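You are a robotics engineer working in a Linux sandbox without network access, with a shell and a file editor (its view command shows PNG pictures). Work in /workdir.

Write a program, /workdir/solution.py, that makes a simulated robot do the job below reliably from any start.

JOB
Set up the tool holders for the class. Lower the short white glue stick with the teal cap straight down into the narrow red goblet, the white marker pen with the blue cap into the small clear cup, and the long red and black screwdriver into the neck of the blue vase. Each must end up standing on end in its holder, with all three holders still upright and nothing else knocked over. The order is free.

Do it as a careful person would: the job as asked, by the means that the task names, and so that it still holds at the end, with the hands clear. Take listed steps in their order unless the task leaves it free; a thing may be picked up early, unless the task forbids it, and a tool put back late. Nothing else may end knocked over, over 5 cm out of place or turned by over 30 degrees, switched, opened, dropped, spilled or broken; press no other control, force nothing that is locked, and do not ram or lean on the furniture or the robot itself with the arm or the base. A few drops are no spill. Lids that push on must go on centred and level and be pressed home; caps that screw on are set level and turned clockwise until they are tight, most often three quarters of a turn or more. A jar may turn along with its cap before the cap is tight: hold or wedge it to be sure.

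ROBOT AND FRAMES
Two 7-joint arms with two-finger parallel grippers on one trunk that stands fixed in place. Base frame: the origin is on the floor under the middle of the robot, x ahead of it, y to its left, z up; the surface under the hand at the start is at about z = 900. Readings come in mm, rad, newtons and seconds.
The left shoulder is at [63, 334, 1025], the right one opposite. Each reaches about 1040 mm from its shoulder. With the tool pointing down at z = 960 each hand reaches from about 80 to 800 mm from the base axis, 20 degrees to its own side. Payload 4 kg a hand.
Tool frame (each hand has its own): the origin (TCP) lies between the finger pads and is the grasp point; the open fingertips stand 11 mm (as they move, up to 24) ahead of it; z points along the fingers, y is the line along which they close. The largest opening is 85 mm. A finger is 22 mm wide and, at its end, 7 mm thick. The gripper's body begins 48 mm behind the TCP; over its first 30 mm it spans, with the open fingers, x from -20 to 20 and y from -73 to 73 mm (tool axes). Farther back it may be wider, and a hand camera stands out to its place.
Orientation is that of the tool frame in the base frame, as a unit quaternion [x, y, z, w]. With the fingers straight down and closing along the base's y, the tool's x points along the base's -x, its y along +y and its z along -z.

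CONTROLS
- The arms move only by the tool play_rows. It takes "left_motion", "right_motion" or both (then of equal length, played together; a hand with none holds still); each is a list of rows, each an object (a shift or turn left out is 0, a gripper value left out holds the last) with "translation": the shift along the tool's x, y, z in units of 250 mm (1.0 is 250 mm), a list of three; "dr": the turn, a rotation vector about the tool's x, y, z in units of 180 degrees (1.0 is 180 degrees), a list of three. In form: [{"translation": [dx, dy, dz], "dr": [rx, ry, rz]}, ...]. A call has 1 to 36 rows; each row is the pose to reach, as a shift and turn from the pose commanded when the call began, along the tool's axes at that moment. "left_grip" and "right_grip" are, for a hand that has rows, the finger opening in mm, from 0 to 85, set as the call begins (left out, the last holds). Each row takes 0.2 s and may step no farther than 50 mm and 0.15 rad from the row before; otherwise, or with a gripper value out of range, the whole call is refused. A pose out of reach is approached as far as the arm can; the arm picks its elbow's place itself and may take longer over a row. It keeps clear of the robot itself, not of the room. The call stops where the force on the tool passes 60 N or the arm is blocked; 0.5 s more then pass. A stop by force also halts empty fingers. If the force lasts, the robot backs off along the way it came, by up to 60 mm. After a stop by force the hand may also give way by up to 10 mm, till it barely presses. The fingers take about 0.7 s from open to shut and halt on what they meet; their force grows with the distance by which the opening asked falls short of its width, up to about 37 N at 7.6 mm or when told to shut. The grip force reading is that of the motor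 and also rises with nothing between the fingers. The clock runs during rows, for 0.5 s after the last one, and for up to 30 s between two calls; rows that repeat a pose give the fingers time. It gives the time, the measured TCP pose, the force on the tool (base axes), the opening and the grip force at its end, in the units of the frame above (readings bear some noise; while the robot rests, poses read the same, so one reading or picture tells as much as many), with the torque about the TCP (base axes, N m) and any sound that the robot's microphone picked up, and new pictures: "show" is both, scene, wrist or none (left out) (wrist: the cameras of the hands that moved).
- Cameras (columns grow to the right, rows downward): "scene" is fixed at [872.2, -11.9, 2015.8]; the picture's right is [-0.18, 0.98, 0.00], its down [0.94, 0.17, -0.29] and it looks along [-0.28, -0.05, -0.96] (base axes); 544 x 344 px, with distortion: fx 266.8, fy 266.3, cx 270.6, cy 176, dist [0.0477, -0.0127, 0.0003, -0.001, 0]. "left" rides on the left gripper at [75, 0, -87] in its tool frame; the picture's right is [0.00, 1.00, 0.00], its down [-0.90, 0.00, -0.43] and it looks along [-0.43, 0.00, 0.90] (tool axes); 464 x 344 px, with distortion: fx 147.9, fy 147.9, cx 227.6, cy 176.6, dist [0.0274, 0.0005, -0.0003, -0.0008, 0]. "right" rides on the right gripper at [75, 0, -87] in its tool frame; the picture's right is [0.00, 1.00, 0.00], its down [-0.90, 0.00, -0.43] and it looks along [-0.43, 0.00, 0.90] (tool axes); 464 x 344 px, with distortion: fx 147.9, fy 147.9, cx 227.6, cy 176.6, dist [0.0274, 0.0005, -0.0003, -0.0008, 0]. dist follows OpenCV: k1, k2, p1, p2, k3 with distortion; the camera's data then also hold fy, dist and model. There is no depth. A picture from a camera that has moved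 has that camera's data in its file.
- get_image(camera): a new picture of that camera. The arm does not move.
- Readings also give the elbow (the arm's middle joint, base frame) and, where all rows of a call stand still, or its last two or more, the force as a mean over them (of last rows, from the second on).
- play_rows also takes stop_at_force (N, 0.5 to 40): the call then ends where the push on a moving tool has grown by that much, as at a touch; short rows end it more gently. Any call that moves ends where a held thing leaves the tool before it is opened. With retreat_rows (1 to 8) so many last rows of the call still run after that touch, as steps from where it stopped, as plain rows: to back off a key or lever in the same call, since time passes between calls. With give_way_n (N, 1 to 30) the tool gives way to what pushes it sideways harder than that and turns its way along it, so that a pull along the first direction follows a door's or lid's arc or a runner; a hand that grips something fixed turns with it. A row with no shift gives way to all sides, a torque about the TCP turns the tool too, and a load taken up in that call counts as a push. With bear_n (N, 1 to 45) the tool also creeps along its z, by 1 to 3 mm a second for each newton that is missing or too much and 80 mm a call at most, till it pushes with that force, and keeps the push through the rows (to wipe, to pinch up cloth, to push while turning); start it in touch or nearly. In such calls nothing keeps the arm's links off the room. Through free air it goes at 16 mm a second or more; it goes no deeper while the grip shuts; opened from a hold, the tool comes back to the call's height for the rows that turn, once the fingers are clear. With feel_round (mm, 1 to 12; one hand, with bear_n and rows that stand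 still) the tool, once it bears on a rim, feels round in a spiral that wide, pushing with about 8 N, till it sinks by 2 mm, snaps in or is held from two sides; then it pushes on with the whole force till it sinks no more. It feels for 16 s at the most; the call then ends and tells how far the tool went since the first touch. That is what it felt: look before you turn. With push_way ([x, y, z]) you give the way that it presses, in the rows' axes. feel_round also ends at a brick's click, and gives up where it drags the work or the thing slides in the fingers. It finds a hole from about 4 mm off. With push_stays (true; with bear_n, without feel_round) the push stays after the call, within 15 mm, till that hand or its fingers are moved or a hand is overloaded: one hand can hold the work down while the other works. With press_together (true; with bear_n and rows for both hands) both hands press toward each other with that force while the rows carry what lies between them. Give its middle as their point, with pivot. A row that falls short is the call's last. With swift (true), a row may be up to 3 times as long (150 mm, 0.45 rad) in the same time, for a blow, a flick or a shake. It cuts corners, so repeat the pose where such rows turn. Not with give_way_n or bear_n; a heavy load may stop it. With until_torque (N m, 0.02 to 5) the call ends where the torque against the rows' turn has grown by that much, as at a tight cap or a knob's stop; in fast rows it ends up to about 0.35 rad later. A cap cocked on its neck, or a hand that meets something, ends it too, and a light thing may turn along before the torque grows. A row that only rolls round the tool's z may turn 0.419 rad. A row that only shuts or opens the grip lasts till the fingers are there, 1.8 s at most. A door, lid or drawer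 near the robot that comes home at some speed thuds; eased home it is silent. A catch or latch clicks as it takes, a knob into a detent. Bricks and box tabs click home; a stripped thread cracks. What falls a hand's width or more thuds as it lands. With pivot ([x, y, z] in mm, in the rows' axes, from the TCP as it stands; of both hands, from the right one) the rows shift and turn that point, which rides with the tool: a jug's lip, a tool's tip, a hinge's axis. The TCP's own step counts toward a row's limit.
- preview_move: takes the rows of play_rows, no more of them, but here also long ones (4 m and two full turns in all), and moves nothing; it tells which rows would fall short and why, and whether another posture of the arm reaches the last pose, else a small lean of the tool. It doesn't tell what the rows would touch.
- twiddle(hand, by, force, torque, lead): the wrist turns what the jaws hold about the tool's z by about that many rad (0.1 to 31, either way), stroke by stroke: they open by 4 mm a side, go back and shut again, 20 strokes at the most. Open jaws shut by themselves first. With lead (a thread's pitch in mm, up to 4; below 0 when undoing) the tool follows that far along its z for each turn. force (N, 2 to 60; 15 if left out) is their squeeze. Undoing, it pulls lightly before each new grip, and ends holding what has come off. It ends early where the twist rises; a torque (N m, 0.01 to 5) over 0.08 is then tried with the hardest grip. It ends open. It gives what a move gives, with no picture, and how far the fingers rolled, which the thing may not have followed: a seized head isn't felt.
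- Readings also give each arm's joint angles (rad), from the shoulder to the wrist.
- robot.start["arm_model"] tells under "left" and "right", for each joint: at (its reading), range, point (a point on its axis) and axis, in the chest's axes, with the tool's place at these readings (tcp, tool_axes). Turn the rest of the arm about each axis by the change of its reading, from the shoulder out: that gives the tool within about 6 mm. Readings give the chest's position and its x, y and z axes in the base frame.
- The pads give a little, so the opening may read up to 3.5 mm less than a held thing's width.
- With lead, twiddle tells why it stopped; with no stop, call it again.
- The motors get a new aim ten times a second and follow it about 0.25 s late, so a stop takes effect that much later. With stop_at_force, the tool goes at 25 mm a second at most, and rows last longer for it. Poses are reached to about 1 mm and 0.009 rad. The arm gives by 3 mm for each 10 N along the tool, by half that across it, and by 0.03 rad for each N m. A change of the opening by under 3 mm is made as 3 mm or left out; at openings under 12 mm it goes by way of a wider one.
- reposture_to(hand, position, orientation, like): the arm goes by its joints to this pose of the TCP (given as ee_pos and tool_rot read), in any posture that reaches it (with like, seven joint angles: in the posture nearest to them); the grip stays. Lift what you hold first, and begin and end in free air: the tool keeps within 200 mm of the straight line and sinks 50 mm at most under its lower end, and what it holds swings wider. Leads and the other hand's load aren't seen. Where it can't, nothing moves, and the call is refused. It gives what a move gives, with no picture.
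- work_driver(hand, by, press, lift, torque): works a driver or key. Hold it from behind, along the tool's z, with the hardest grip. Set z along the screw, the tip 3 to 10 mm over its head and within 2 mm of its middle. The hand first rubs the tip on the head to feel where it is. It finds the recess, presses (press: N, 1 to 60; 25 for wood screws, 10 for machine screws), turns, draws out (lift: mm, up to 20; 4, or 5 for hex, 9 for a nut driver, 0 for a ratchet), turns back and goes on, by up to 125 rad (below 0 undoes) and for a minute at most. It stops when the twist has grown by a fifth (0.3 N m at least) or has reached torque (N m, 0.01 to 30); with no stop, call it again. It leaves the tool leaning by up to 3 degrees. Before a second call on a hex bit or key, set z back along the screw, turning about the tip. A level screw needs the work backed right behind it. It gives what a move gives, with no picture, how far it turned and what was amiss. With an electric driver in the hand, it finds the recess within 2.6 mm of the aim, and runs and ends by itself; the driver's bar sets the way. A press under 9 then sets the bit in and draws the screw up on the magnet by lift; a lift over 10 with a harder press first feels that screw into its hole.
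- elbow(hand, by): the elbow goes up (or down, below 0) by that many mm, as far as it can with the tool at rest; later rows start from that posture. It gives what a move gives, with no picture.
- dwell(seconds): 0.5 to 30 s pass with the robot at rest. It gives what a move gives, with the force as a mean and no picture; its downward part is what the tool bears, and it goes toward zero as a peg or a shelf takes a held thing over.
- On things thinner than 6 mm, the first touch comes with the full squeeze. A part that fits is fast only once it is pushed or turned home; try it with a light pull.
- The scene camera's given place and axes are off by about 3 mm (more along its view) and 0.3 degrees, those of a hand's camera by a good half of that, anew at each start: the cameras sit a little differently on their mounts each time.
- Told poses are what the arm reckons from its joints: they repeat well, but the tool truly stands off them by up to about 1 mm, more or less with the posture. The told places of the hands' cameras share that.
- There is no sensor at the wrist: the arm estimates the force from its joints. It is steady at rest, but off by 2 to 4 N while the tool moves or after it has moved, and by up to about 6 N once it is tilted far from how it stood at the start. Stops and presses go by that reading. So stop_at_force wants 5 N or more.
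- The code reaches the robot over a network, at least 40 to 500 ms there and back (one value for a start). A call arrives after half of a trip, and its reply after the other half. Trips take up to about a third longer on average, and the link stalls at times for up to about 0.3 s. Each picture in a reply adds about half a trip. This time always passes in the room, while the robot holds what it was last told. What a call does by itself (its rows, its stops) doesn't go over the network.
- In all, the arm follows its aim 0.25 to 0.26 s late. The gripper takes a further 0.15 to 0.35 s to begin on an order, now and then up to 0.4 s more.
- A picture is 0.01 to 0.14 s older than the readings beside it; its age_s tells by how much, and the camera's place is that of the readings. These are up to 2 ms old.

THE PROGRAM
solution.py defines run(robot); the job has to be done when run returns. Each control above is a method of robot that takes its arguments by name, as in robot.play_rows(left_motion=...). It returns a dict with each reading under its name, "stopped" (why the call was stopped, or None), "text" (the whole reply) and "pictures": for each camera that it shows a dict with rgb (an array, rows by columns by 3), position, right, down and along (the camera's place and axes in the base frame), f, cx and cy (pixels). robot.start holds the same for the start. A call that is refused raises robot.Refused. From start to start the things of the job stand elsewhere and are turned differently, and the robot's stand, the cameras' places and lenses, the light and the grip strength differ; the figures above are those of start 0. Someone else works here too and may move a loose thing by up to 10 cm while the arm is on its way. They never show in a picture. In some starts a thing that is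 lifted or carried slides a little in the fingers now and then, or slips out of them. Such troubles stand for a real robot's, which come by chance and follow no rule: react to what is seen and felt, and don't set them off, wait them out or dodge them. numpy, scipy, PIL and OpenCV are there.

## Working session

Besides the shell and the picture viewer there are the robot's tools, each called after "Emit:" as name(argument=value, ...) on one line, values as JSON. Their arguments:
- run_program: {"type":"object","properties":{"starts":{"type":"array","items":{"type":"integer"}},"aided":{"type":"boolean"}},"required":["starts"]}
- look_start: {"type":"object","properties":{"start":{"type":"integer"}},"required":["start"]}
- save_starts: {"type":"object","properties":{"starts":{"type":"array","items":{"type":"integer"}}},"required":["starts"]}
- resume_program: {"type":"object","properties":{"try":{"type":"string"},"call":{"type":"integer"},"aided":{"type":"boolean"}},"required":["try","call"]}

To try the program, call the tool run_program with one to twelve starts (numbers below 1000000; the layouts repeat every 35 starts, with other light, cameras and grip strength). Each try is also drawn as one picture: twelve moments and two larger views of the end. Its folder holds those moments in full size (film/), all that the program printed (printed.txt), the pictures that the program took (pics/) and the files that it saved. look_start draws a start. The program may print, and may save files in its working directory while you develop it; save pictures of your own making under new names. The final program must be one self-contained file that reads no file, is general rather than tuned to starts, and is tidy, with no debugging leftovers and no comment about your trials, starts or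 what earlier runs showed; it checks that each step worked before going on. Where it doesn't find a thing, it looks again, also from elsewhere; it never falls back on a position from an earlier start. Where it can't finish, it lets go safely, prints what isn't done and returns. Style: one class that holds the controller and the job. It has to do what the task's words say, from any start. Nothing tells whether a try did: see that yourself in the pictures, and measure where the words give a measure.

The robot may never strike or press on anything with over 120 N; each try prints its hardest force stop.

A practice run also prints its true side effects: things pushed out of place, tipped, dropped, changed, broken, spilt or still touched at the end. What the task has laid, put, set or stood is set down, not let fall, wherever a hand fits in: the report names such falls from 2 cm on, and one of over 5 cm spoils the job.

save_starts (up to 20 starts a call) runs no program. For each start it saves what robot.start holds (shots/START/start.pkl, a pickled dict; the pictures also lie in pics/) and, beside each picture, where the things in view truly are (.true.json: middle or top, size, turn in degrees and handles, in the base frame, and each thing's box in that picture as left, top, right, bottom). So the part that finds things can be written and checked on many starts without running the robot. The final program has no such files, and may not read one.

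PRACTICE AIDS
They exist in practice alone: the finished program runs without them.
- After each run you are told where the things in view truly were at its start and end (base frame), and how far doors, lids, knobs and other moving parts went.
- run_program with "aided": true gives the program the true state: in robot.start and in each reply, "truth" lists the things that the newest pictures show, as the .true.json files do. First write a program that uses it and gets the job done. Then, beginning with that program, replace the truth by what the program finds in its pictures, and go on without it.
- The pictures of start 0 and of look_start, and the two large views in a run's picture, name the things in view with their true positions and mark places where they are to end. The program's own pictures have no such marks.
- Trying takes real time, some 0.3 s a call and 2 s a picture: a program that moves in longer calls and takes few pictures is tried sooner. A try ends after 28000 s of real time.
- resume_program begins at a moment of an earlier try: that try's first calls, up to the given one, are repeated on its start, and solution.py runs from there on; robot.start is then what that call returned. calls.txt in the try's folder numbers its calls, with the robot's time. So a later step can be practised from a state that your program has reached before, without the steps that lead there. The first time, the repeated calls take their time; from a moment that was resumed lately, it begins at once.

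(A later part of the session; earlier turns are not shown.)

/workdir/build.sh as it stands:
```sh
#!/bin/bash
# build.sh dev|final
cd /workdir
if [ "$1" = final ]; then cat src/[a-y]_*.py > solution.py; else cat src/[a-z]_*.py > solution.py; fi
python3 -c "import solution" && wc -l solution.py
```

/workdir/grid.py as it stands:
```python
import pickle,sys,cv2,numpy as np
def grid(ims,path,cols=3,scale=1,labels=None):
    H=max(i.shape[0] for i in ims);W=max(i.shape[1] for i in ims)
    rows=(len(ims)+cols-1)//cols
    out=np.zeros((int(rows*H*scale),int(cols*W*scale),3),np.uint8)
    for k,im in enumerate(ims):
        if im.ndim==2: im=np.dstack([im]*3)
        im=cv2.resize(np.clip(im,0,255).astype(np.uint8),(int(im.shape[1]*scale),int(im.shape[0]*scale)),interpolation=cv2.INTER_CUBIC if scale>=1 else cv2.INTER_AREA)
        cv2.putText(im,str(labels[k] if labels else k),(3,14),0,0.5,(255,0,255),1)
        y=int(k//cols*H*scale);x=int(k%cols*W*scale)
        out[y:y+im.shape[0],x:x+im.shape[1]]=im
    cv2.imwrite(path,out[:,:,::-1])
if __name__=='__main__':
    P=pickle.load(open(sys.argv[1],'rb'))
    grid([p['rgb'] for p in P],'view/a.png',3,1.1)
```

```bash
cd /workdir && cat src/c_view.py src/d_find.py
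```

```text
# ---------------------------------------------------------------- pictures

def project(view, points):
    """Pixel (column, row) and depth of points."""
    seen = (points - view.eye) @ view.matrix.T
    return seen[..., :2] / np.maximum(seen[..., 2:], 1), seen[..., 2]


def rays(view):
    """The step along each pixel's line of sight for 1 mm of depth."""
    rows, columns = np.indices(view.valid.shape)
    return np.dstack([columns, rows, np.ones_like(rows)]) @ np.linalg.inv(view.matrix).T


def sample(image, pixels):
    """Interpolated values of the image at the pixels, 0 outside of it."""
    flat = pixels.reshape(-1, 2)
    padded = np.zeros((len(flat) // 1024 + 1, 1024, 2), np.float32)
    padded.reshape(-1, 2)[:len(flat)] = np.clip(flat, -9, 9999)
    values = cv2.remap(image, padded, None, cv2.INTER_LINEAR)
    return values.reshape(-1, *image.shape[2:])[:len(flat)].reshape(pixels.shape[:-1] + image.shape[2:])


def cover(mask, view, corners):
    """Marks in the mask the pixels that the convex hull of the corners takes up."""
    pixels, depth = project(view, corners)
    if (depth > 5).sum() > 2:
        hull = cv2.convexHull(np.round(np.clip(pixels[depth > 5], -9999, 9999) * 8).astype(np.int32))
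        cv2.fillConvexPoly(mask, hull, 1, shift=3)


def gripper_parts(opening):
    """Corners, in the tool frame, of the convex parts of the gripper that its own camera sees."""
    half, tip = opening / 2, fingertip(opening)
    slabs = [(11, [(half, tip), (half + 8, tip), (half + 10, tip - 38), (half, tip - 38)]),
             (13.5, [(half + 2, tip - 50), (half + 6, tip - 22), (half + 14, tip - 22), (half + 31, tip - 48)]),
             (19.5, [(half + 1, tip - 42), (half + 8, tip - 38), (half + 14, tip - 46), (20, -84), (5, -76)]),
             (13.5, [(half + 19, tip - 50), (half + 26, tip - 44), (half + 33, tip - 50), (68, -88), (50, -88)]),
             (21, [(0, -65), (22, -65), (30, -90), (0, -90)]),
             (37, [(0, -62), (9, -62), (17, -72), (30, -110), (0, -110)])]
    return [np.array([(x, side * y, z) for x in (-wide, wide) for y, z in outline])
            for wide, outline in slabs for side in (1, -1)]


def make_view(picture, in_the_way):
    """The picture without distortion, with its colours told against those of the wooden bench.

    in_the_way lists convex parts of the robot; the pixels that they hide are not valid.
    """
    inner = np.array([[picture["f"], 0, picture["cx"] - 0.5], [0, picture["fy"], picture["cy"] - 0.5], [0, 0, 1]])
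    axes = np.linalg.svd([picture["right"], picture["down"], picture["along"]])
    height, width = picture["rgb"].shape[:2]
    maps = cv2.initUndistortRectifyMap(inner, np.array(picture["dist"], float), None, inner, (width, height),
                                       cv2.CV_32FC1)
    rgb = np.clip(cv2.remap(picture["rgb"].astype(np.float32), *maps, cv2.INTER_CUBIC,
                            borderMode=cv2.BORDER_REPLICATE), 0, 255)
    view = Record(eye=np.array(picture["position"], float), matrix=inner @ axes[0] @ axes[2], focal=picture["f"],
                  rgb=rgb, floor=0)
    hidden = np.zeros((height, width), np.uint8)
    for corners in in_the_way:
        cover(hidden, view, corners)
    inside = (maps[0] > 1) & (maps[0] < width - 2) & (maps[1] > 1) & (maps[1] < height - 2)
    view.valid = (inside & (cv2.dilate(hidden, np.ones((5, 5), np.uint8)) == 0)).astype(np.float32)

    red, green, blue = cv2.split(np.log(cv2.GaussianBlur(rgb, (0, 0), 0.6) + 12))
    tone = np.dstack([red - green, blue - green, np.maximum(np.maximum(red, green), blue)])
    wooden = (view.valid > 0) & (abs(tone[..., 0] - 0.3) < 0.2) & (abs(tone[..., 1] + 0.6) < 0.3) & (green > 4.2)
    view.wood = np.median(tone[wooden], 0) if wooden.sum() > 500 else np.float32([0.3, -0.6, 5.3])
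    view.tone = tone - view.wood
    return view


def mount_error(views):
    """How far a hand camera sits off its told place (tool axes), judged by where it sees the open finger pads."""
    corners = np.array([(12, -24), (12, 12), (-12, 12), (-12, -24)])
    x, z = np.concatenate([np.linspace(*pair, 12)[2:-2] for pair in zip(corners, corners[1:])]).T
    edges = np.concatenate([np.stack([x, 0 * x + y, z], 1) for y in (43.5, -43.5)])
    shades = [np.log(view.rgb.mean(2) + 12) for view in views]
    slope = np.mean([np.minimum(np.hypot(cv2.Sobel(shade, -1, 1, 0), cv2.Sobel(shade, -1, 0, 1)), 3)
                     for shade in shades], 0)
    errors = np.stack(combinations(*[np.arange(-6, 6.1, 0.3)] * 3), 1)
    tcp, frame = views[0].tool
    pixels = project(views[0], tcp + (edges - errors[:, None]) @ frame.T)[0]
    return errors[sample(cv2.GaussianBlur(slope, (0, 0), 0.7), pixels).sum(1).argmax()]


def robot_parts(arms, reading, camera):
    """The convex parts of the robot that may hide things from this camera."""
    spokes = unit([(x, y, z) for x in (-1, 0, 1) for y in (-1, 0, 1) for z in (-1, 0, 1)])
    parts = []
    for hand, arm in arms.items():
        opening = reading[hand + "_width"]
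        tool_balls = np.zeros((0, 4)) if hand == camera else np.vstack([hand_balls(opening), finger_balls(opening)])
        middles, radii = arm_balls(arm, reading[hand + "_joint angles"], tool_balls)
        parts += [middle + radius * spokes for middle, radius in zip(middles[0], radii)]
        if hand == camera:
            turn = Rotation.from_quat(reading[hand + "_tool_rot"])
            parts += [turn.apply(part) + reading[hand + "_ee_pos"] for part in gripper_parts(opening)]
    return parts


def thing_parts(name, pose, margin):
    """The convex parts of a thing, grown by a margin."""
    first = unit(np.cross(pose[1], [0.6, 0.7, 0.3]))
    spokes = Rotation.from_rotvec(np.outer(np.arange(16) * np.pi / 8, pose[1])).apply(first)
    s, radius = np.array(SHAPES[name].outline, float).T
    s[[0, -1]] += [-margin, margin]
    rings = point_at(pose, s)[:, None] + (radius[:, None, None] + margin) * spokes
    return list(np.concatenate([rings[:-1], rings[1:]], 1))


def over_wood(view):
    """The view of the bench's wood alone, bare or behind clear plastic, without soft shadows."""
    valid = view.valid * ((abs(view.tone @ GREY - 0.03) < 0.37) & (abs(view.tone) < [0.22, 0.5, 0.9]).all(2))
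    around = cv2.GaussianBlur(np.dstack([view.tone * valid[..., None], valid + 1e-3]), (0, 0), 5)
    return Record(**{**vars(view), "valid": valid, "tone": 1.3 * (view.tone - around[..., :3] / around[..., 3:])})


def without(view, parts):
    """The view with the pixels that these convex parts take up made invalid."""
    hidden = np.zeros(view.valid.shape, np.uint8)
    for corners in parts:
        cover(hidden, view, corners)
    return Record(**{**vars(view), "valid": view.valid * (hidden == 0)})


# ---------------------------------------------------------------- finding things

def likeness(colour, tone):
    middle, spread = np.float32(TONES[colour])
    return np.exp(-0.5 * np.maximum((((tone - middle) / spread) ** 2).sum(-1) - 1, 0))


def edge_evidence(colour, inner, outer):
    """How much (0 to 1) two tones look like the inside and outside of a part of this colour."""
    if colour in TONES:
        return likeness(colour, inner) * (1 - 0.85 * likeness(colour, outer))
    greyer = (inner - outer) @ GREY
    if colour == "steel":
        return np.interp(greyer, [0.04, 0.2, 0.7, 1], [0, 1, 1, 0])
    darker = np.maximum(outer[..., 2] - inner[..., 2], 0)
    return (np.interp(greyer + 0.45 * darker, [0.025, 0.065], [0, 1]) * np.interp(darker, [0.28, 0.45], [1, 0])
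            * np.interp(outer @ GREY, [0.15, 0.3], [1, 0]))


def is_clear(name):
    return SHAPES[name].bands[0][1] == "clear"


def band_at(name, s):
    return np.searchsorted([end for end, _ in SHAPES[name].bands[:-1]], s)


def band_evidence(name, band, inner, outer):
    """edge_evidence for rows of tones, each by the colour of its band."""
    evidence = np.zeros(inner.shape[:-1], np.float32)
    for i, (_, colour) in enumerate(SHAPES[name].bands):
        evidence[band == i] = edge_evidence(colour, inner[band == i], outer[band == i])
    return evidence


def rough_scores(name, feet, axes, views, slack=6):
    """How well many poses agree with the pictures, judged by a few points in and round each."""
    length = length_of(name)
    s = np.r_[np.linspace(0.04, 0.96, 9).repeat(2), 0, 1] * length
    side, end = np.r_[np.tile([1, -1], 9), 0, 0], np.r_[np.zeros(18), -1, 1]
    radius, band = radius_at(name, s), band_at(name, s)
    total, weight = np.zeros((2, len(s), len(feet)), np.float32)
    for view in views:
        sight = feet + axes * length / 2 - view.eye
        across = unit(np.cross(axes, sight))
        beyond = np.cross(axes, across) * np.sign((sight * axes).sum(1, keepdims=True))
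        out = side[:, None, None] * across + end[:, None, None] * beyond
        pixels = [project(view, feet + np.multiply.outer(s + way * end, axes)
                          + np.maximum(radius + way, 0)[:, None, None] * out)[0] for way in (-slack, slack)]
        seen = sample(view.valid, pixels[0]) * sample(view.valid, pixels[1])
        seen *= feet[:, 2] + np.outer(s, axes[:, 2]) > view.floor
        seen *= np.minimum(2.5 * view.focal / np.linalg.norm(sight, axis=1), 1.5)
        total += seen * band_evidence(name, band, *(sample(view.tone, p) for p in pixels))
        weight += seen
    shares = [(total[band == i].sum(0) / (weight[band == i] + 0.3).sum(0) + 0.03) ** np.mean(band == i)
              for i in set(band)]
    return np.prod(shares, 0)


def contour(name, pose, eye):
    """Points of the outline and of the bands' borders that are seen from the eye.

    With each come the way along the contour, a way out of its band, and that band.
    """
    foot, axis = pose
    height = (eye - foot) @ axis
    toward = eye - foot - height * axis
    off = max(np.linalg.norm(toward), 1e-3)
    toward = unit(toward + 1e-4 * np.cross(axis, [0.6, 0.8, 0.1]))
    length = length_of(name)
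    profile = np.array([(0, 0), *SHAPES[name].outline, (length, 0)], float)
    steps = unit(np.diff(profile, axis=0))

    def facing(s, radius, angle, step):
        return step[..., 0] * (off * np.cos(angle) - radius) - step[..., 1] * (height - s)

    s = np.arange(1.5, length, 3.0)
    step = steps[np.searchsorted(profile[:, 0], s) - 1]
    cos = (radius_at(name, s) + step[:, 1] / step[:, 0] * (height - s)) / off
    # Rows: s, angle round the axis, (ds, dr, round) along the contour, (ds, dr) outward.
    rows = [(at, sign * np.arccos(c), *d, 0, -d[1], d[0])
            for at, c, d in zip(s, cos, step) if abs(c) < 1 for sign in (1, -1)]
    for (at, radius), before, after in zip(profile[1:-1], steps, steps[1:]):
        if before[0] * after[1] < before[1] * after[0]:
            angles = np.arange(0, 2 * np.pi, 3 / radius)
            rim = (facing(at, radius, angles, before) * facing(at, radius, angles, after) < 0) | is_clear(name)
            outward = (0, 1) if is_clear(name) else unit(before - after)
            rows += [(at, angle, 0, 0, 1, *outward) for angle in angles[rim]]
    outline_rows = len(rows)
    for at, _ in SHAPES[name].bands[:-1]:
        angles = np.linspace(-1, 1, 7)
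        front = facing(at, radius_at(name, at), angles, np.array([1.0, 0])) > 0.25 * np.hypot(off, height - at)
        rows += [(at + 0.01, angle, 0, 0, 1, -1, 0) for angle in angles[front]]
    s, angle, *ways = np.array(rows).T[..., None]
    radial = toward * np.cos(angle) + np.cross(axis, toward) * np.sin(angle)
    points = foot + s * axis + radius_at(name, s) * radial
    along = ways[0] * axis + ways[1] * radial + ways[2] * np.cross(axis, radial)
    outward = ways[3] * axis + ways[4] * radial

    travel = np.arange(-length, length, 4.0)
    probes = points[:, None] + unit(eye - points)[:, None] * travel[:, None] - foot
    up = probes @ axis
    within = (up > 0.5) & (up < length - 0.5) & ((probes ** 2).sum(2) - up ** 2 < (radius_at(name, up) - 0.7) ** 2)
    within[outline_rows:, travel < 3] = False
    seen = ~within.any(1) | is_clear(name)
    return points[seen], along[seen], outward[seen], band_at(name, s[seen, 0])


def contour_edges(name, pose, view, reach):
    """Where the picture has the edges that belong to the contour, looking `reach` pixels either way.

    Gives per contour point: its place, how its offset changes with its place, the offset of the
    edge in pixels, how sure that is (0 to 1), its band, and the whole contour's number of points.
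    """
    points, along, outward, band = contour(name, pose, view.eye)
    pixels, depth = project(view, points)
    normal = unit(project(view, points + along)[0] - pixels)[:, ::-1] * [1, -1]
    normal *= np.sign((normal * (project(view, points + outward)[0] - pixels)).sum(1, keepdims=True))
    offsets = np.arange(-round(2 * reach) - 4, round(2 * reach) + 5) / 2
    line = pixels[:, None] + normal[:, None] * offsets[:, None]
    valid = sample(view.valid, line) > 0.99
    seen = valid[:, abs(offsets) <= 2].all(1) & (depth > 15) & (points[:, 2] > view.floor)
    tone, rgb, valid = sample(view.tone, line[seen]), sample(view.rgb, line[seen]), valid[seen]
    evidence = band_evidence(name, band[seen], tone[:, :-8], tone[:, 8:]) * valid[:, :-8] * valid[:, 8:]
    strength = np.linalg.norm(rgb[:, 2:-6] - rgb[:, 6:-2], axis=2)
    weight = np.sqrt(evidence) * strength ** 3 * np.exp(-2 * (offsets[4:-4] / reach) ** 2) + 1e-9
    weight /= weight.sum(1, keepdims=True)
    slope = (normal @ view.matrix[:2] - (normal * pixels).sum(1, keepdims=True) * view.matrix[2]) / depth[:, None]
    return points[seen], slope[seen], weight @ offsets[4:-4], (weight * evidence).sum(1), band[seen], len(seen)


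def fit_pose(name, pose, views, freedom, frame=np.eye(3), pivot=None, search=8.0):
    """Draws the pose onto the edges in the pictures, from up to `search` mm away.

    freedom gives the shifts along and the turns about the frame's axes that are to be expected.
    The result has the pose, its score (0 to 1), how many whole contours' worth was in sight, and
    how far the two together put it beyond chance.
    """
    pivot = middle_of(name, pose) if pivot is None else pivot
    views = [over_wood(view) for view in views] if is_clear(name) else views
    stiffness = np.diag(1 / np.maximum(freedom, 1e-4) ** 2)
    change, now = np.zeros(6), pose
    for span in search * np.array([1, 1, 0.7, 0.5, 0.35, 0.25, 0, 0, 0]):
        normal, pull = stiffness.copy(), -stiffness @ change
        sure_of, seen_of, sighted = *np.zeros((2, len(SHAPES[name].bands))), 0.0
        for view in views:
            scale = view.focal / np.linalg.norm(middle_of(name, now) - view.eye)
            points, slope, offset, sure, band, count = contour_edges(name, now, view, max(span * scale, 2.5))
            rows = np.hstack([slope @ frame, np.cross(points - pivot - frame @ change[:3], slope) @ frame])
            weight = 0.3 * sure / (1 + (offset / max(span * scale / 2, 1)) ** 2)
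            normal += rows.T @ (rows * weight[:, None])
            pull += rows.T @ (1.3 * offset * weight)
            np.add.at(sure_of, band, scale * sure * np.exp(-0.5 * (offset / max(1.2, 1.2 * scale)) ** 2))
            np.add.at(seen_of, band, scale)
            sighted += len(band) / max(count, 1)
        change += np.linalg.solve(normal, pull)
        turn = Rotation.from_rotvec(frame @ change[3:])
        now = pivot + frame @ change[:3] + turn.apply(pose[0] - pivot), turn.apply(pose[1])
    score = np.prod((sure_of / (seen_of + 1e-6) + 0.02) ** (seen_of / (seen_of.sum() + 1e-6))) * (sighted > 0.15)
    return Record(pose=now, score=score, sighted=sighted, support=(score - SHAPES[name].chance) * np.sqrt(sighted))


def fit_resting(name, pose, views, search=8.0):
    return fit_pose(name, pose, views, [30, 30, 0.8, 0, 0, 0.3], search=search)


def find_resting(name, views, middle=(0, 0), within=1150, tries=6):
    """The best fits of the thing at rest on the bench within this distance of a place."""
    x, y = combinations(*[np.arange(-within, within, 6.0)] * 2)
    cells = np.stack([x + middle[0], y + middle[1], 0 * x], 1)[np.hypot(x, y) < within]
    cells = cells[(cells[:, 0] > -150) & (np.linalg.norm(cells, axis=1) > 220)]
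    key, colour = SHAPES[name].key, SHAPES[name].bands[band_at(name, SHAPES[name].key)][1]
    feet, axes = [], []
    for rest in SHAPES[name].rests:
        ways = {"standing": UP[None], "inverted": -UP[None], "lying": lying_axes(name, 36)}[rest]
        spots = cells + UP * point_at(bench_pose(name, 0, ways[0]), key)
        total, weight = np.zeros((2, len(spots)))
        for view in views:
            pixels = project(view, spots)[0]
            total += sample(key_map(view, colour) * view.valid, pixels)
            weight += sample(view.valid, pixels)
        share = total / (weight + 0.5)
        spots = spots[np.argsort(-share)[:min((share > 0.25).sum(), min(3000, 30000 // len(ways)))]]
        feet.append((spots[:, None] - key * ways).reshape(-1, 3))
        axes.append(np.tile(ways, (len(spots), 1)))
    feet, axes = np.concatenate(feet), np.concatenate(axes)
    scores, fits = rough_scores(name, feet, axes, views), []
    least = 0.55 * scores.max(initial=0.2)
    while len(fits) < tries and scores.max(initial=0) > least:
        best = scores.argmax()
        fits.append(fit_resting(name, (feet[best], axes[best]), views))
        scores[(np.linalg.norm(feet + key * axes - point_at((feet[best], axes[best]), key), axis=1) < 30)
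               & (axes @ axes[best] > 0.9)] = 0
    return sorted(fits, key=lambda fit: -fit.support)


def fit_held(name, pose, view, tcp, frame):
    """The best fit of a thing between the fingers, where it may have slid or swung from this pose."""
    pinch = point_at(pose, (tcp + 14 * frame[:, 2] - pose[0]) @ pose[1])
    swing, slide, shift = combinations(np.radians(np.arange(-88, 89, 4)), np.arange(-36, 37, 6), [-8, -4, 0, 4, 8])
    turn = Rotation.from_rotvec(np.outer(swing, frame[:, 1]))
    feet = pinch + turn.apply(point_at(pose, slide) + np.outer(shift, np.cross(pose[1], frame[:, 1])) - pinch)
    axes = turn.apply(pose[1])
    best = (rough_scores(name, feet, axes, [view], 3) - 0.1 * abs(swing) - 0.001 * (abs(slide) + abs(shift))).argmax()
    same, moved = (fit_pose(name, start, [view], [5, 2, 5, 0.02, 0.15, 0.02], frame, pinch, 5)
                   for start in (pose, (feet[best], axes[best])))
    return moved if moved.score > same.score + 0.06 else same


def fit_stowed(name, holder, holder_pose, depth, views):
    """The best fit of a tool that stands in its holder, with its lower end at this depth."""
    mouth, room = point_at(holder_pose, length_of(holder)), radius_at(holder, length_of(holder)) - 9
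    views = [Record(**{**vars(view), "floor": mouth[2] - 12}) for view in views]
    x, y, foot_x, foot_y, rise = combinations(*[np.linspace(-room, room, 9)] * 2, *[[-0.5, 0, 0.5]] * 2, [-8, 0, 8])
    feet = point_at(holder_pose, depth + rise) + room * np.stack([foot_x, foot_y, 0 * x], 1)
    axes = unit(mouth + np.stack([x, y, 0 * x], 1) - feet)
    fits = []
    for feet, axes in ((feet, axes), (feet + length_of(name) * axes, -axes))[:len(SHAPES[name].holds)]:
        best = rough_scores(name, feet, axes, views, 4).argmax()
        fits.append(fit_pose(name, (feet[best], axes[best]), views, [6, 6, 6, 0.1, 0.1, 0.1], pivot=mouth))
    return max(fits, key=lambda fit: fit.score)


def key_map(view, colour):
    """How much each pixel looks like this colour."""
    if colour in TONES:
        return likeness(colour, view.tone)
    grey = cv2.GaussianBlur(view.tone @ GREY, (0, 0), 1.5)
    wooden = np.float32(abs(grey) < 0.2)
    around = cv2.blur(grey * wooden, (71, 71)) / (cv2.blur(wooden, (71, 71)) + 0.01)
    return np.float32(np.interp(grey - around, [0.02, 0.08, 0.33, 0.45], [0, 1, 1, 0]))
```

```bash
cd /workdir && cat src/e_stereo.py dev.py show.py
```

```text
# ---------------------------------------------------------------- what stands on the bench

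def depth_map(view, others):
    """Depth of the pixels that show something standing above the bench, 0 elsewhere."""
    size = view.valid.shape[::-1]
    back = np.linalg.inv(view.matrix)

    def mismatch(normal, distance):
        costs = []
        for other in others:
            warp = other.matrix @ (np.eye(3) + np.outer(view.eye - other.eye, normal) / distance) @ back
            moved = cv2.warpPerspective(other.detail, warp, size, flags=cv2.INTER_LINEAR | cv2.WARP_INVERSE_MAP)
            cost = cv2.transform(cv2.absdiff(moved, view.detail), np.float32([[1, 1, 1, 4]]))
            costs.append(cv2.blur(np.minimum(cost, 1.5), (7, 7)))
        best, second = costs[0], np.full_like(costs[0], 1.5)
        for cost in costs[1:]:
            best, second = np.minimum(best, cost), np.minimum(second, np.maximum(best, cost))
        return (best + second) / 2

    nearness = np.linspace(1 / 1500, 1 / 140, 90)
    costs = np.array([mismatch(view.matrix[2], 1 / near) for near in nearness])
    best = np.clip(costs.argmin(0), 1, len(nearness) - 2)
    before, cost, after = (np.take_along_axis(costs, best[None] + step, 0)[0] for step in (-1, 0, 1))
    between = np.clip((before - after) / (2 * (before + after - 2 * cost) + 1e-6), -0.5, 0.5)
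    depth = 1 / np.interp(best + between, np.arange(len(nearness)), nearness)
    texture = cv2.blur(np.minimum(abs(view.detail[..., :3]).sum(2), 1.5), (7, 7))
    sure = (cost < 0.55 * texture) & (texture > 0.3) & (cost < 0.75 * mismatch(UP, TABLE - view.eye[2]))
    return np.where(sure & view.edges, depth, 0).astype(np.float32)


def standing_points(views):
    """Points on the edges of what stands on the bench, each confirmed from another place."""
    for view in views:
        smooth = cv2.GaussianBlur(view.rgb, (0, 0), 0.8) / np.exp(view.wood[2])
        detail = smooth - cv2.GaussianBlur(smooth, (0, 0), 3)
        detail /= np.sqrt(cv2.GaussianBlur((detail ** 2).sum(2), (0, 0), 3) + 0.05 ** 2)[..., None]
        view.detail = np.dstack([detail, cv2.erode(view.valid, np.ones((5, 5)))])
        slope = np.sqrt(sum((cv2.Sobel(smooth, -1, *way) ** 2).sum(2) for way in ((1, 0), (0, 1))))
        view.edges = (slope > 0.2) & (slope > 0.7 * cv2.dilate(slope, np.ones((3, 3)))) & (view.detail[..., 3] > 0)
    depths = []
    for view in views:
        apart = [np.linalg.norm(other.eye - view.eye) for other in views]
        others = [views[i] for i in np.argsort(apart) if 25 < apart[i] < 260][:4]
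        depths.append(depth_map(view, others) if len(others) > 1 else np.zeros_like(view.valid))
    found = []
    for view, depth in zip(views, depths):
        points = view.eye + rays(view)[depth > 0] * depth[depth > 0, None]
        points = points[points[:, 2] > TABLE + 12]
        votes = np.zeros(len(points))
        for other, its_depth in zip(views, depths):
            pixels, expected = project(other, points)
            votes += abs(sample(its_depth, pixels.round()) - expected) < 0.02 * expected
        found.append(points[votes >= 2])
    points = np.concatenate(found)
    return points[cKDTree(points).query(points, [14])[0][:, 0] < 16]


def map_cells():
    return MAP_CORNER + CELL * np.dstack([*np.indices(MAP_SIZE[:2]), np.zeros(MAP_SIZE[:2])])


def distance_field(points, closed):
    """Distances from all that lies under the points or over the closed cells of the map."""
    heights = np.where(closed, np.inf, -1)
    index = np.round((points - MAP_CORNER) / CELL).astype(int)
    index = index[((index[:, :2] >= 0) & (index[:, :2] < MAP_SIZE[:2])).all(1)]
    # What is seen to be tall may go on beyond the top of the pictures.
    np.maximum.at(heights, (index[:, 0], index[:, 1]), np.where(index[:, 2] * CELL > 300, np.inf, index[:, 2]))
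    return CELL * ndimage.distance_transform_edt(np.arange(MAP_SIZE[2]) > heights[..., None]).astype(np.float32)


def bare_bench(views):
    """For each cell of the map, how far the bare wood reaches all round it."""
    wooden, seen = np.zeros((2, *MAP_SIZE[:2]))
    for view in views:
        pixels = project(view, map_cells())[0]
        wooden += sample(view.valid * (abs(view.tone) < [0.14, 0.2, 0.6]).all(2), pixels)
        seen += sample(view.valid, pixels)
    return CELL * ndimage.distance_transform_edt(wooden > 0.6 * seen + 0.5)


def look_up(grid, points):
    index = np.moveaxis((points - MAP_CORNER) / CELL, -1, 0)[:grid.ndim]
    return ndimage.map_coordinates(grid, index, order=1, mode="nearest")
import glob,pickle,time,sys,os
for f in sorted(glob.glob('/workdir/src/[a-y]_*.py')): exec(compile(open(f).read(),f,'exec'))
from grid import grid
NAMES={'glue stick':'glue stick','marker':'marker pen','screwdriver':'cross screwdriver','goblet':'faceted goblet','cup':'rinsing cup','vase':'fluted vase'}
def true_pose(name,T):
    t=T.get(NAMES[name])
    if t is None: return None
    c=np.array(t['centre']);L=length_of(name)
    if name=='marker' and t['tilt']==0: u=level(np.radians(t['yaw']))
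    elif name=='screwdriver': u=unit(np.array(t['handles'][0])-c) if t['tilt'] else -level(np.radians(t['yaw']))
    elif t['tilt']==0: u=UP
    elif t['tilt']==180: u=-UP
    else: return None
    if abs(u[2])==1 and t['foot_top_z'][0]==900: c[2]=900+L/2
    return c-u*L/2,u
def view_of(D,p):
    if p['cam']!='scene' and 'mount' in p: p=dict(p,position=p['position']+Rotation.from_quat(p['state'][p['cam']+'_tool_rot']).apply(p['mount']))
    return make_view(p,robot_parts(D['arms'],p['state'],p['cam']))
def load(run):
    D=pickle.load(open(f'{run}/pics.pkl','rb'))
    V=[view_of(D,p) for p in D['pics']]
    for v,p in zip(V,D['pics']): v.cam=p['cam']
    return V,D['truth']
SURV=sorted(glob.glob('/workdir/runs/00[56]_*'))
def topview(P,V,lo=(100,-700),hi=(1200,1000),res=2.5):
    X,Y=np.meshgrid(np.arange(hi[0],lo[0],-res),np.arange(hi[1],lo[1],-res),indexing='ij')
    im=sample(V.rgb,project(V,np.dstack([X,Y,X*0+900]))[0]).mean(2,keepdims=True).repeat(3,2)*0.7
    P=P[np.argsort(P[:,2])]
    col=cv2.applyColorMap((np.sqrt(np.clip((P[:,2]-900)/400,0,1))*255).astype(np.uint8)[:,None],cv2.COLORMAP_JET)[:,0,::-1]
    for p,c in zip(P,col): cv2.circle(im,(int((hi[1]-p[1])/res),int((hi[0]-p[0])/res)),1,c.tolist(),-1)
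    return im
def job_at(run,i):
    run=glob.glob(f'/workdir/runs/{run}*')[0]
    D=pickle.load(open(run+'/pics.pkl','rb'))
    j=HolderJob(Record(start=D['start']));p=D['pics'][i]
    j.reading=p['state'];j.poses=dict(p['poses']);j.load=p['load'];j.hand=p['cam']
    cells=map_cells()
    j.field=distance_field(D['points'],D.get('closed',cells[...,0]>5000))
    j.parked={h:np.array(D['pics'][3]['state'][h+'_joint angles']) for h in HANDS}
    j.bare=D.get('bare')
    return j,D
# show.py RUN i j k ... : pictures with the believed poses (green) and true centres (magenta)
exec(open('/workdir/dev.py').read())
def overlay(D,i,S=2,poses=None):
    p=D['pics'][i]; v=view_of(D,p)
    im=cv2.resize(v.rgb,None,fx=S,fy=S,interpolation=cv2.INTER_CUBIC).clip(0,255).astype(np.uint8).copy()
    nx=D['pics'][min(i+1,len(D['pics'])-1)]
    P=dict(p['poses']) if poses is None else poses
    if p['load'] and p['cam']!='scene' and poses is None:
        ld=nx['load'] or p['load']
        R=Rotation.from_quat(p['state'][p['cam']+'_tool_rot']);t=np.array(p['state'][p['cam']+'_ee_pos'])
        P[ld.name]=(t+R.apply(ld.grip[0]),R.apply(ld.grip[1]))
    for n,pose in P.items():
        px,d=project(v,contour(n,pose,v.eye)[0])
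        for q in px[d>10]: cv2.circle(im,tuple(np.round((q+.5)*S-.5).astype(int).clip(-999,9999)),0,(0,255,0),-1)
    for t in p['T'].values():
        if t['name'] in NAMES.values():
            px,d=project(v,np.array([t['centre']]+t.get('handles',[])))
            for q in px[d>10]: cv2.circle(im,tuple(np.round((q+.5)*S-.5).astype(int).clip(-999,9999)),2,(255,0,255),-1)
    return im
if __name__=='__main__':
    D=pickle.load(open(glob.glob(f'/workdir/runs/{sys.argv[1]}*')[0]+'/pics.pkl','rb'))
    I=list(map(int,sys.argv[2:]))
    S=2 if len(I)<=4 else 1.4 if len(I)<=9 else 1
    grid([overlay(D,i,S) for i in I],'/workdir/view/a.png',2 if len(I)<=4 else 3 if len(I)<=9 else 4,1,list(map(str,I)))
```

```bash
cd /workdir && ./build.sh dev
```

```text
1397 solution.py
```

Emit:
run_program(starts=[1,2,3], aided=true)

```text
start 1: the program ran to its end; ended at 461 s after 310 calls; force stops 0; side effects: none; picture: runs/011_start1/film.png
truly, at the start (base frame, mm): marker pen middle [541.0, -52.0, 909.0], turned -144.0 degrees; rinsing cup middle [416.0, 71.0, 943.0], turned -40.0 degrees; glue stick middle [690.0, -78.0, 948.0], turned -115.0 degrees; faceted goblet middle [784.0, -70.0, 961.0], turned -173.0 degrees; cross screwdriver middle [378.0, -206.0, 915.0], turned 142.0 degrees; fluted vase middle [307.0, -430.0, 977.0], turned 56.0 degrees; small toad figurine middle [497.0, 156.0, 909.0], turned 26.0 degrees; cracked printed ball middle [488.0, 195.0, 917.0], turned 109.0 degrees; large printer power switch middle [420.0, 267.0, 926.0], slid to 0.0 (shut 0.0, open 9.0); cracked beehive figurine middle [560.0, 100.0, 922.0], turned 52.0 degrees; toad figurine middle [564.0, 167.0, 920.0], turned -105.0 degrees; print button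 middle [382.0, 303.0, 924.0], slid to -0.0 (shut 0.0, open 2.0); gnome figurine middle [522.0, -205.0, 937.0], turned -105.0 degrees; owl figurine middle [518.0, -151.0, 930.0], turned -80.0 degrees; penguin figurine middle [519.0, -261.0, 927.0], turned -70.0 degrees; large printer heat button middle [382.0, 331.0, 924.0], slid to -0.0 (shut 0.0, open 2.0)
truly, at the end (base frame, mm): marker pen middle [417.0, 73.0, 972.0], turned 57.0 degrees; rinsing cup middle [416.0, 71.0, 943.0], turned -40.0 degrees; glue stick middle [785.0, -70.0, 989.0], turned -108.0 degrees; faceted goblet middle [784.0, -70.0, 961.0], turned -172.0 degrees; cross screwdriver middle [307.0, -428.0, 1035.0], turned 65.0 degrees; fluted vase middle [307.0, -431.0, 977.0], turned 55.0 degrees; model dial middle [390.0, 476.0, 936.0], turned to 0.0 degrees (shut -45.0, open 45.0); gold build plate middle [524.0, 393.0, 982.0], turned -90.0 degrees; print bed middle [525.0, 393.0, 975.0], slid to 0.0 (shut 0.0, open 210.0); fox figurine middle [517.0, -321.0, 925.0], turned -100.0 degrees; chick figurine middle [522.0, -370.0, 920.0], turned -60.0 degrees; penguin figurine middle [519.0, -261.0, 927.0], turned -70.0 degrees; cracked printed ball middle [488.0, 195.0, 917.0], turned 109.0 degrees; gnome figurine middle [522.0, -205.0, 937.0], turned -105.0 degrees
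truly, parts that move: large printer power switch slides from 0 (shut) to 9 (open) mm: 0 at the start, 0 to 0 on the way, 0 at the end; print button slides from 0 (shut) to 2 (open) mm: -0 at the start, -0 to -0 on the way, -0 at the end; large printer heat button slides from 0 (shut) to 2 (open) mm: -0 at the start, -0 to -0 on the way, -0 at the end; print bed slides from 0 (shut) to 210 (open) mm: 0 at the start, 0 to 0 on the way, 0 at the end; model dial turns from -45 (shut) to 45 (open) degrees: 0 at the start, 0 to 0 on the way, 0 at the end; print head slides from -110 (shut) to 115 (open) mm: 0 at the start, 0 to 0 on the way, 0 at the end; small spray bottle trigger turns from 0 (shut) to 20 (open) degrees: -0 at the start, -0 to -0 on the way, -0 at the end
  251  283 p43  Setback: the marker slipped out of the fingers
  446  505 p82  Setback: the screwdriver wasn't found

start 2: the program ran to its end; ended at 1233 s after 771 calls; force stops 0; side effects: none; picture: runs/011_start2/film.png
truly, at the start (base frame, mm): marker pen middle [580.0, -4.0, 909.0], turned 55.0 degrees; rinsing cup middle [441.0, 63.0, 943.0], turned 172.0 degrees; glue stick middle [738.0, 50.0, 948.0], turned -142.0 degrees; faceted goblet middle [934.0, -88.0, 961.0], turned -92.0 degrees; cross screwdriver middle [380.0, -119.0, 915.0], turned 140.0 degrees; fluted vase middle [436.0, -509.0, 977.0], turned -60.0 degrees; large printer power switch middle [470.0, 317.0, 926.0], slid to 0.0 (shut 0.0, open 9.0); small toad figurine middle [547.0, 206.0, 909.0], turned 26.0 degrees; cracked printed ball middle [538.0, 245.0, 917.0], turned 109.0 degrees; gnome figurine middle [572.0, -155.0, 937.0], turned -105.0 degrees; penguin figurine middle [569.0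, -211.0, 927.0], turned -70.0 degrees; owl figurine middle [568.0, -101.0, 930.0], turned -80.0 degrees; cracked beehive figurine middle [610.0, 150.0, 922.0], turned 52.0 degrees; fox figurine middle [567.0, -271.0, 925.0], turned -100.0 degrees; large printer heat button middle [432.0, 381.0, 924.0], slid to -0.0 (shut 0.0, open 2.0); toad figurine middle [614.0, 217.0, 920.0], turned -105.0 degrees
truly, at the end (base frame, mm): marker pen middle [441.0, 65.0, 972.0], turned 125.0 degrees; rinsing cup middle [441.0, 63.0, 943.0], turned 172.0 degrees; glue stick middle [934.0, -87.0, 989.0], turned -135.0 degrees; faceted goblet middle [934.0, -88.0, 961.0], turned -92.0 degrees; cross screwdriver middle [434.0, -506.0, 1035.0], turned 67.0 degrees; fluted vase middle [436.0, -509.0, 977.0], turned -60.0 degrees; large printer heat button middle [432.0, 381.0, 924.0], slid to -0.0 (shut 0.0, open 2.0); large printer power switch middle [470.0, 317.0, 926.0], slid to 0.0 (shut 0.0, open 9.0); gold build plate middle [574.0, 443.0, 982.0], turned -90.0 degrees; print bed middle [575.0, 443.0, 975.0], slid to 0.0 (shut 0.0, open 210.0); cracked printed ball middle [538.0, 245.0, 917.0], turned 109.0 degrees
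truly, parts that move: large printer power switch slides from 0 (shut) to 9 (open) mm: 0 at the start, 0 to 0 on the way, 0 at the end; large printer heat button slides from 0 (shut) to 2 (open) mm: -0 at the start, -0 to -0 on the way, -0 at the end; model dial turns from -45 (shut) to 45 (open) degrees: 0 at the start, 0 to 0 on the way, 0 at the end; print bed slides from 0 (shut) to 210 (open) mm: 0 at the start, 0 to 0 on the way, 0 at the end; print button slides from 0 (shut) to 2 (open) mm: -0 at the start, -0 to -0 on the way, -0 at the end; print head slides from -110 (shut) to 115 (open) mm: 0 at the start, 0 to 0 on the way, 0 at the end; small spray bottle trigger turns from 0 (shut) to 20 (open) degrees: -0 at the start, -0 to -0 on the way, -0 at the end; kitchen scale tare button slides from 0 (shut) to 2 (open) mm: -0 at the start, -0 to -0 on the way, -0 at the end
  160  194 p29  Setback: there is no way to take the glue stick and bring it to its place
  213  252 p33  Setback: there is no way to take the glue stick and bring it to its place
  254  303 p37  Setback: there is no way to take the glue stick and bring it to its place
  296  353 p41  Setback: there is no way to take the glue stick and bring it to its place
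  349  414 p45  Setback: there is no way to take the glue stick and bring it to its place
  392  467 p49  Setback: there is no way to take the glue stick and bring it to its place
  684  770 p97  Setback: the screwdriver wasn't found
  840  919 p129 Setback: something has been moved
  878  953 p135 Setback: something has been moved
  916  987 p141 Setback: something has been moved
  952 1021 p147 Setback: something has been moved
  987 1054 p153 Setback: something has been moved
 1025 1088 p159 Setback: something has been moved

start 3: the program ran to its end; ended at 1891 s after 1253 calls; force stops 0; side effects: vase tipped; vase was pushed out of place; batch penguin was pushed out of place; picture: runs/011_start3/film.png
truly, at the start (base frame, mm): marker pen middle [728.0, -19.0, 909.0], turned 22.0 degrees; rinsing cup middle [391.0, -45.0, 943.0], turned 179.0 degrees; glue stick middle [738.0, 89.0, 948.0], turned -96.0 degrees; faceted goblet middle [859.0, 11.0, 961.0], turned -82.0 degrees; cross screwdriver middle [410.0, -110.0, 915.0], turned 0.0 degrees; fluted vase middle [376.0, -223.0, 977.0], turned -142.0 degrees; gnome figurine middle [572.0, -155.0, 937.0], turned -105.0 degrees; owl figurine middle [568.0, -101.0, 930.0], turned -80.0 degrees; large printer power switch middle [470.0, 317.0, 926.0], slid to 0.0 (shut 0.0, open 9.0); cracked printed ball middle [538.0, 245.0, 917.0], turned 109.0 degrees; small toad figurine middle [547.0, 206.0, 909.0], turned 26.0 degrees; penguin figurine middle [569.0, -211.0, 927.0], turned -70.0 degrees; cracked beehive figurine middle [610.0, 150.0, 922.0], turned 52.0 degrees; fox figurine middle [567.0, -271.0, 925.0], turned -100.0 degrees; large printer heat button middle [432.0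, 381.0, 924.0], slid to -0.0 (shut 0.0, open 2.0); toad figurine middle [614.0, 217.0, 920.0], turned -105.0 degrees
truly, at the end (base frame, mm): marker pen middle [373.0, -26.0, 967.0], turned 130.0 degrees; rinsing cup middle [362.0, -20.0, 943.0], turned -168.0 degrees; glue stick middle [857.0, 10.0, 989.0], turned -65.0 degrees; faceted goblet middle [859.0, 11.0, 961.0], turned -82.0 degrees; cross screwdriver middle [405.0, -50.0, 908.0], turned -96.0 degrees; fluted vase middle [476.0, -385.0, 938.0], turned 135.0 degrees; model dial middle [440.0, 526.0, 936.0], turned to 0.0 degrees (shut -45.0, open 45.0); gold build plate middle [574.0, 443.0, 982.0], turned -90.0 degrees; print bed middle [575.0, 443.0, 975.0], slid to 0.0 (shut 0.0, open 210.0); cracked printed ball middle [538.0, 245.0, 917.0], turned 109.0 degrees
truly, parts that move: large printer power switch slides from 0 (shut) to 9 (open) mm: 0 at the start, 0 to 0 on the way, 0 at the end; large printer heat button slides from 0 (shut) to 2 (open) mm: -0 at the start, -0 to -0 on the way, -0 at the end; print bed slides from 0 (shut) to 210 (open) mm: 0 at the start, 0 to 0 on the way, 0 at the end; model dial turns from -45 (shut) to 45 (open) degrees: 0 at the start, 0 to 0 on the way, 0 at the end; print head slides from -110 (shut) to 115 (open) mm: 0 at the start, 0 to 0 on the way, 0 at the end; print button slides from 0 (shut) to 2 (open) mm: -0 at the start, -0 to -0 on the way, -0 at the end; small spray bottle trigger turns from 0 (shut) to 20 (open) degrees: -0 at the start, -0 to -0 on the way, -0 at the end
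  159  193 p29  Setback: the glue stick slipped out of the fingers
  186  234 p33  Setback: there is no way to take the glue stick and bring it to its place
  215  276 p37  Setback: there is no way to take the glue stick and bring it to its place
  245  318 p41  Setback: there is no way to take the glue stick and bring it to its place
  281  366 p45  Setback: there is no way to take the glue stick and bring it to its place
  315  414 p49  Setback: there is no way to take the glue stick and bring it to its place
  369  468 p57  Setback: the marker slipped out of the fingers
  582  716 p103 Setback: the screwdriver wasn't found
  589  724 p105 Setback: the screwdriver hasn't been found
  596  732 p107 Setback: the screwdriver hasn't been found
  603  740 p109 Setback: the screwdriver hasn't been found
  609  746 p111 Setback: the screwdriver hasn't been found
  766  919 p143 Setback: the glue stick slipped out of the fingers
  809  963 p149 Setback: the glue stick slipped out of the fingers
  978 1149 p178 Setback: the screwdriver hasn't been found
  986 1156 p180 Setback: the screwdriver hasn't been found
  993 1164 p182 Setback: the screwdriver hasn't been found
 1001 1172 p184 Setback: the screwdriver hasn't been found
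 1010 1182 p186 Setback: the screwdriver hasn't been found
 1018 1192 p188 Setback: the screwdriver hasn't been found
 1157 1350 p217 Setback: the marker hasn't been found
 1256 1460 p237 Setback: the screwdriver can't be brought to its place as it is held
 1328 1534 p249   !! REFUSED reposture_to it found no way there; nothing moved [1.44, 0.31, 0.72, 1.76, 0.69, 
 1347 1558 p253   !! REFUSED reposture_to it found no way there; nothing moved [1.03, 0.9, 1.32, 0.04, 1.79, -
 1364 1576 p255 Setback: the screwdriver can't be brought to its place as it is held
 1488 1718 p278 Setback: the screwdriver can't be brought to its place as it is held
 1593 1837 p295   !! REFUSED reposture_to it found no way there; nothing moved [0.49, 0.56, -0.38, 1.39, -0.99
 1666 1930 p307 Setback: the screwdriver can't be brought to its place as it is held
 1798 2080 p330   !! REFUSED reposture_to it found no way there; nothing moved [1.35, 0.52, 0.33, 1.29, 0.81, 
 1810 2096 p331 Setback: the screwdriver can't be brought to its place as it is held
 1873 2165 p341 Setback: the screwdriver slipped out of the fingers
 1890 2182 p342 Not done: the screwdriver wasn't seen standing in the vase
```

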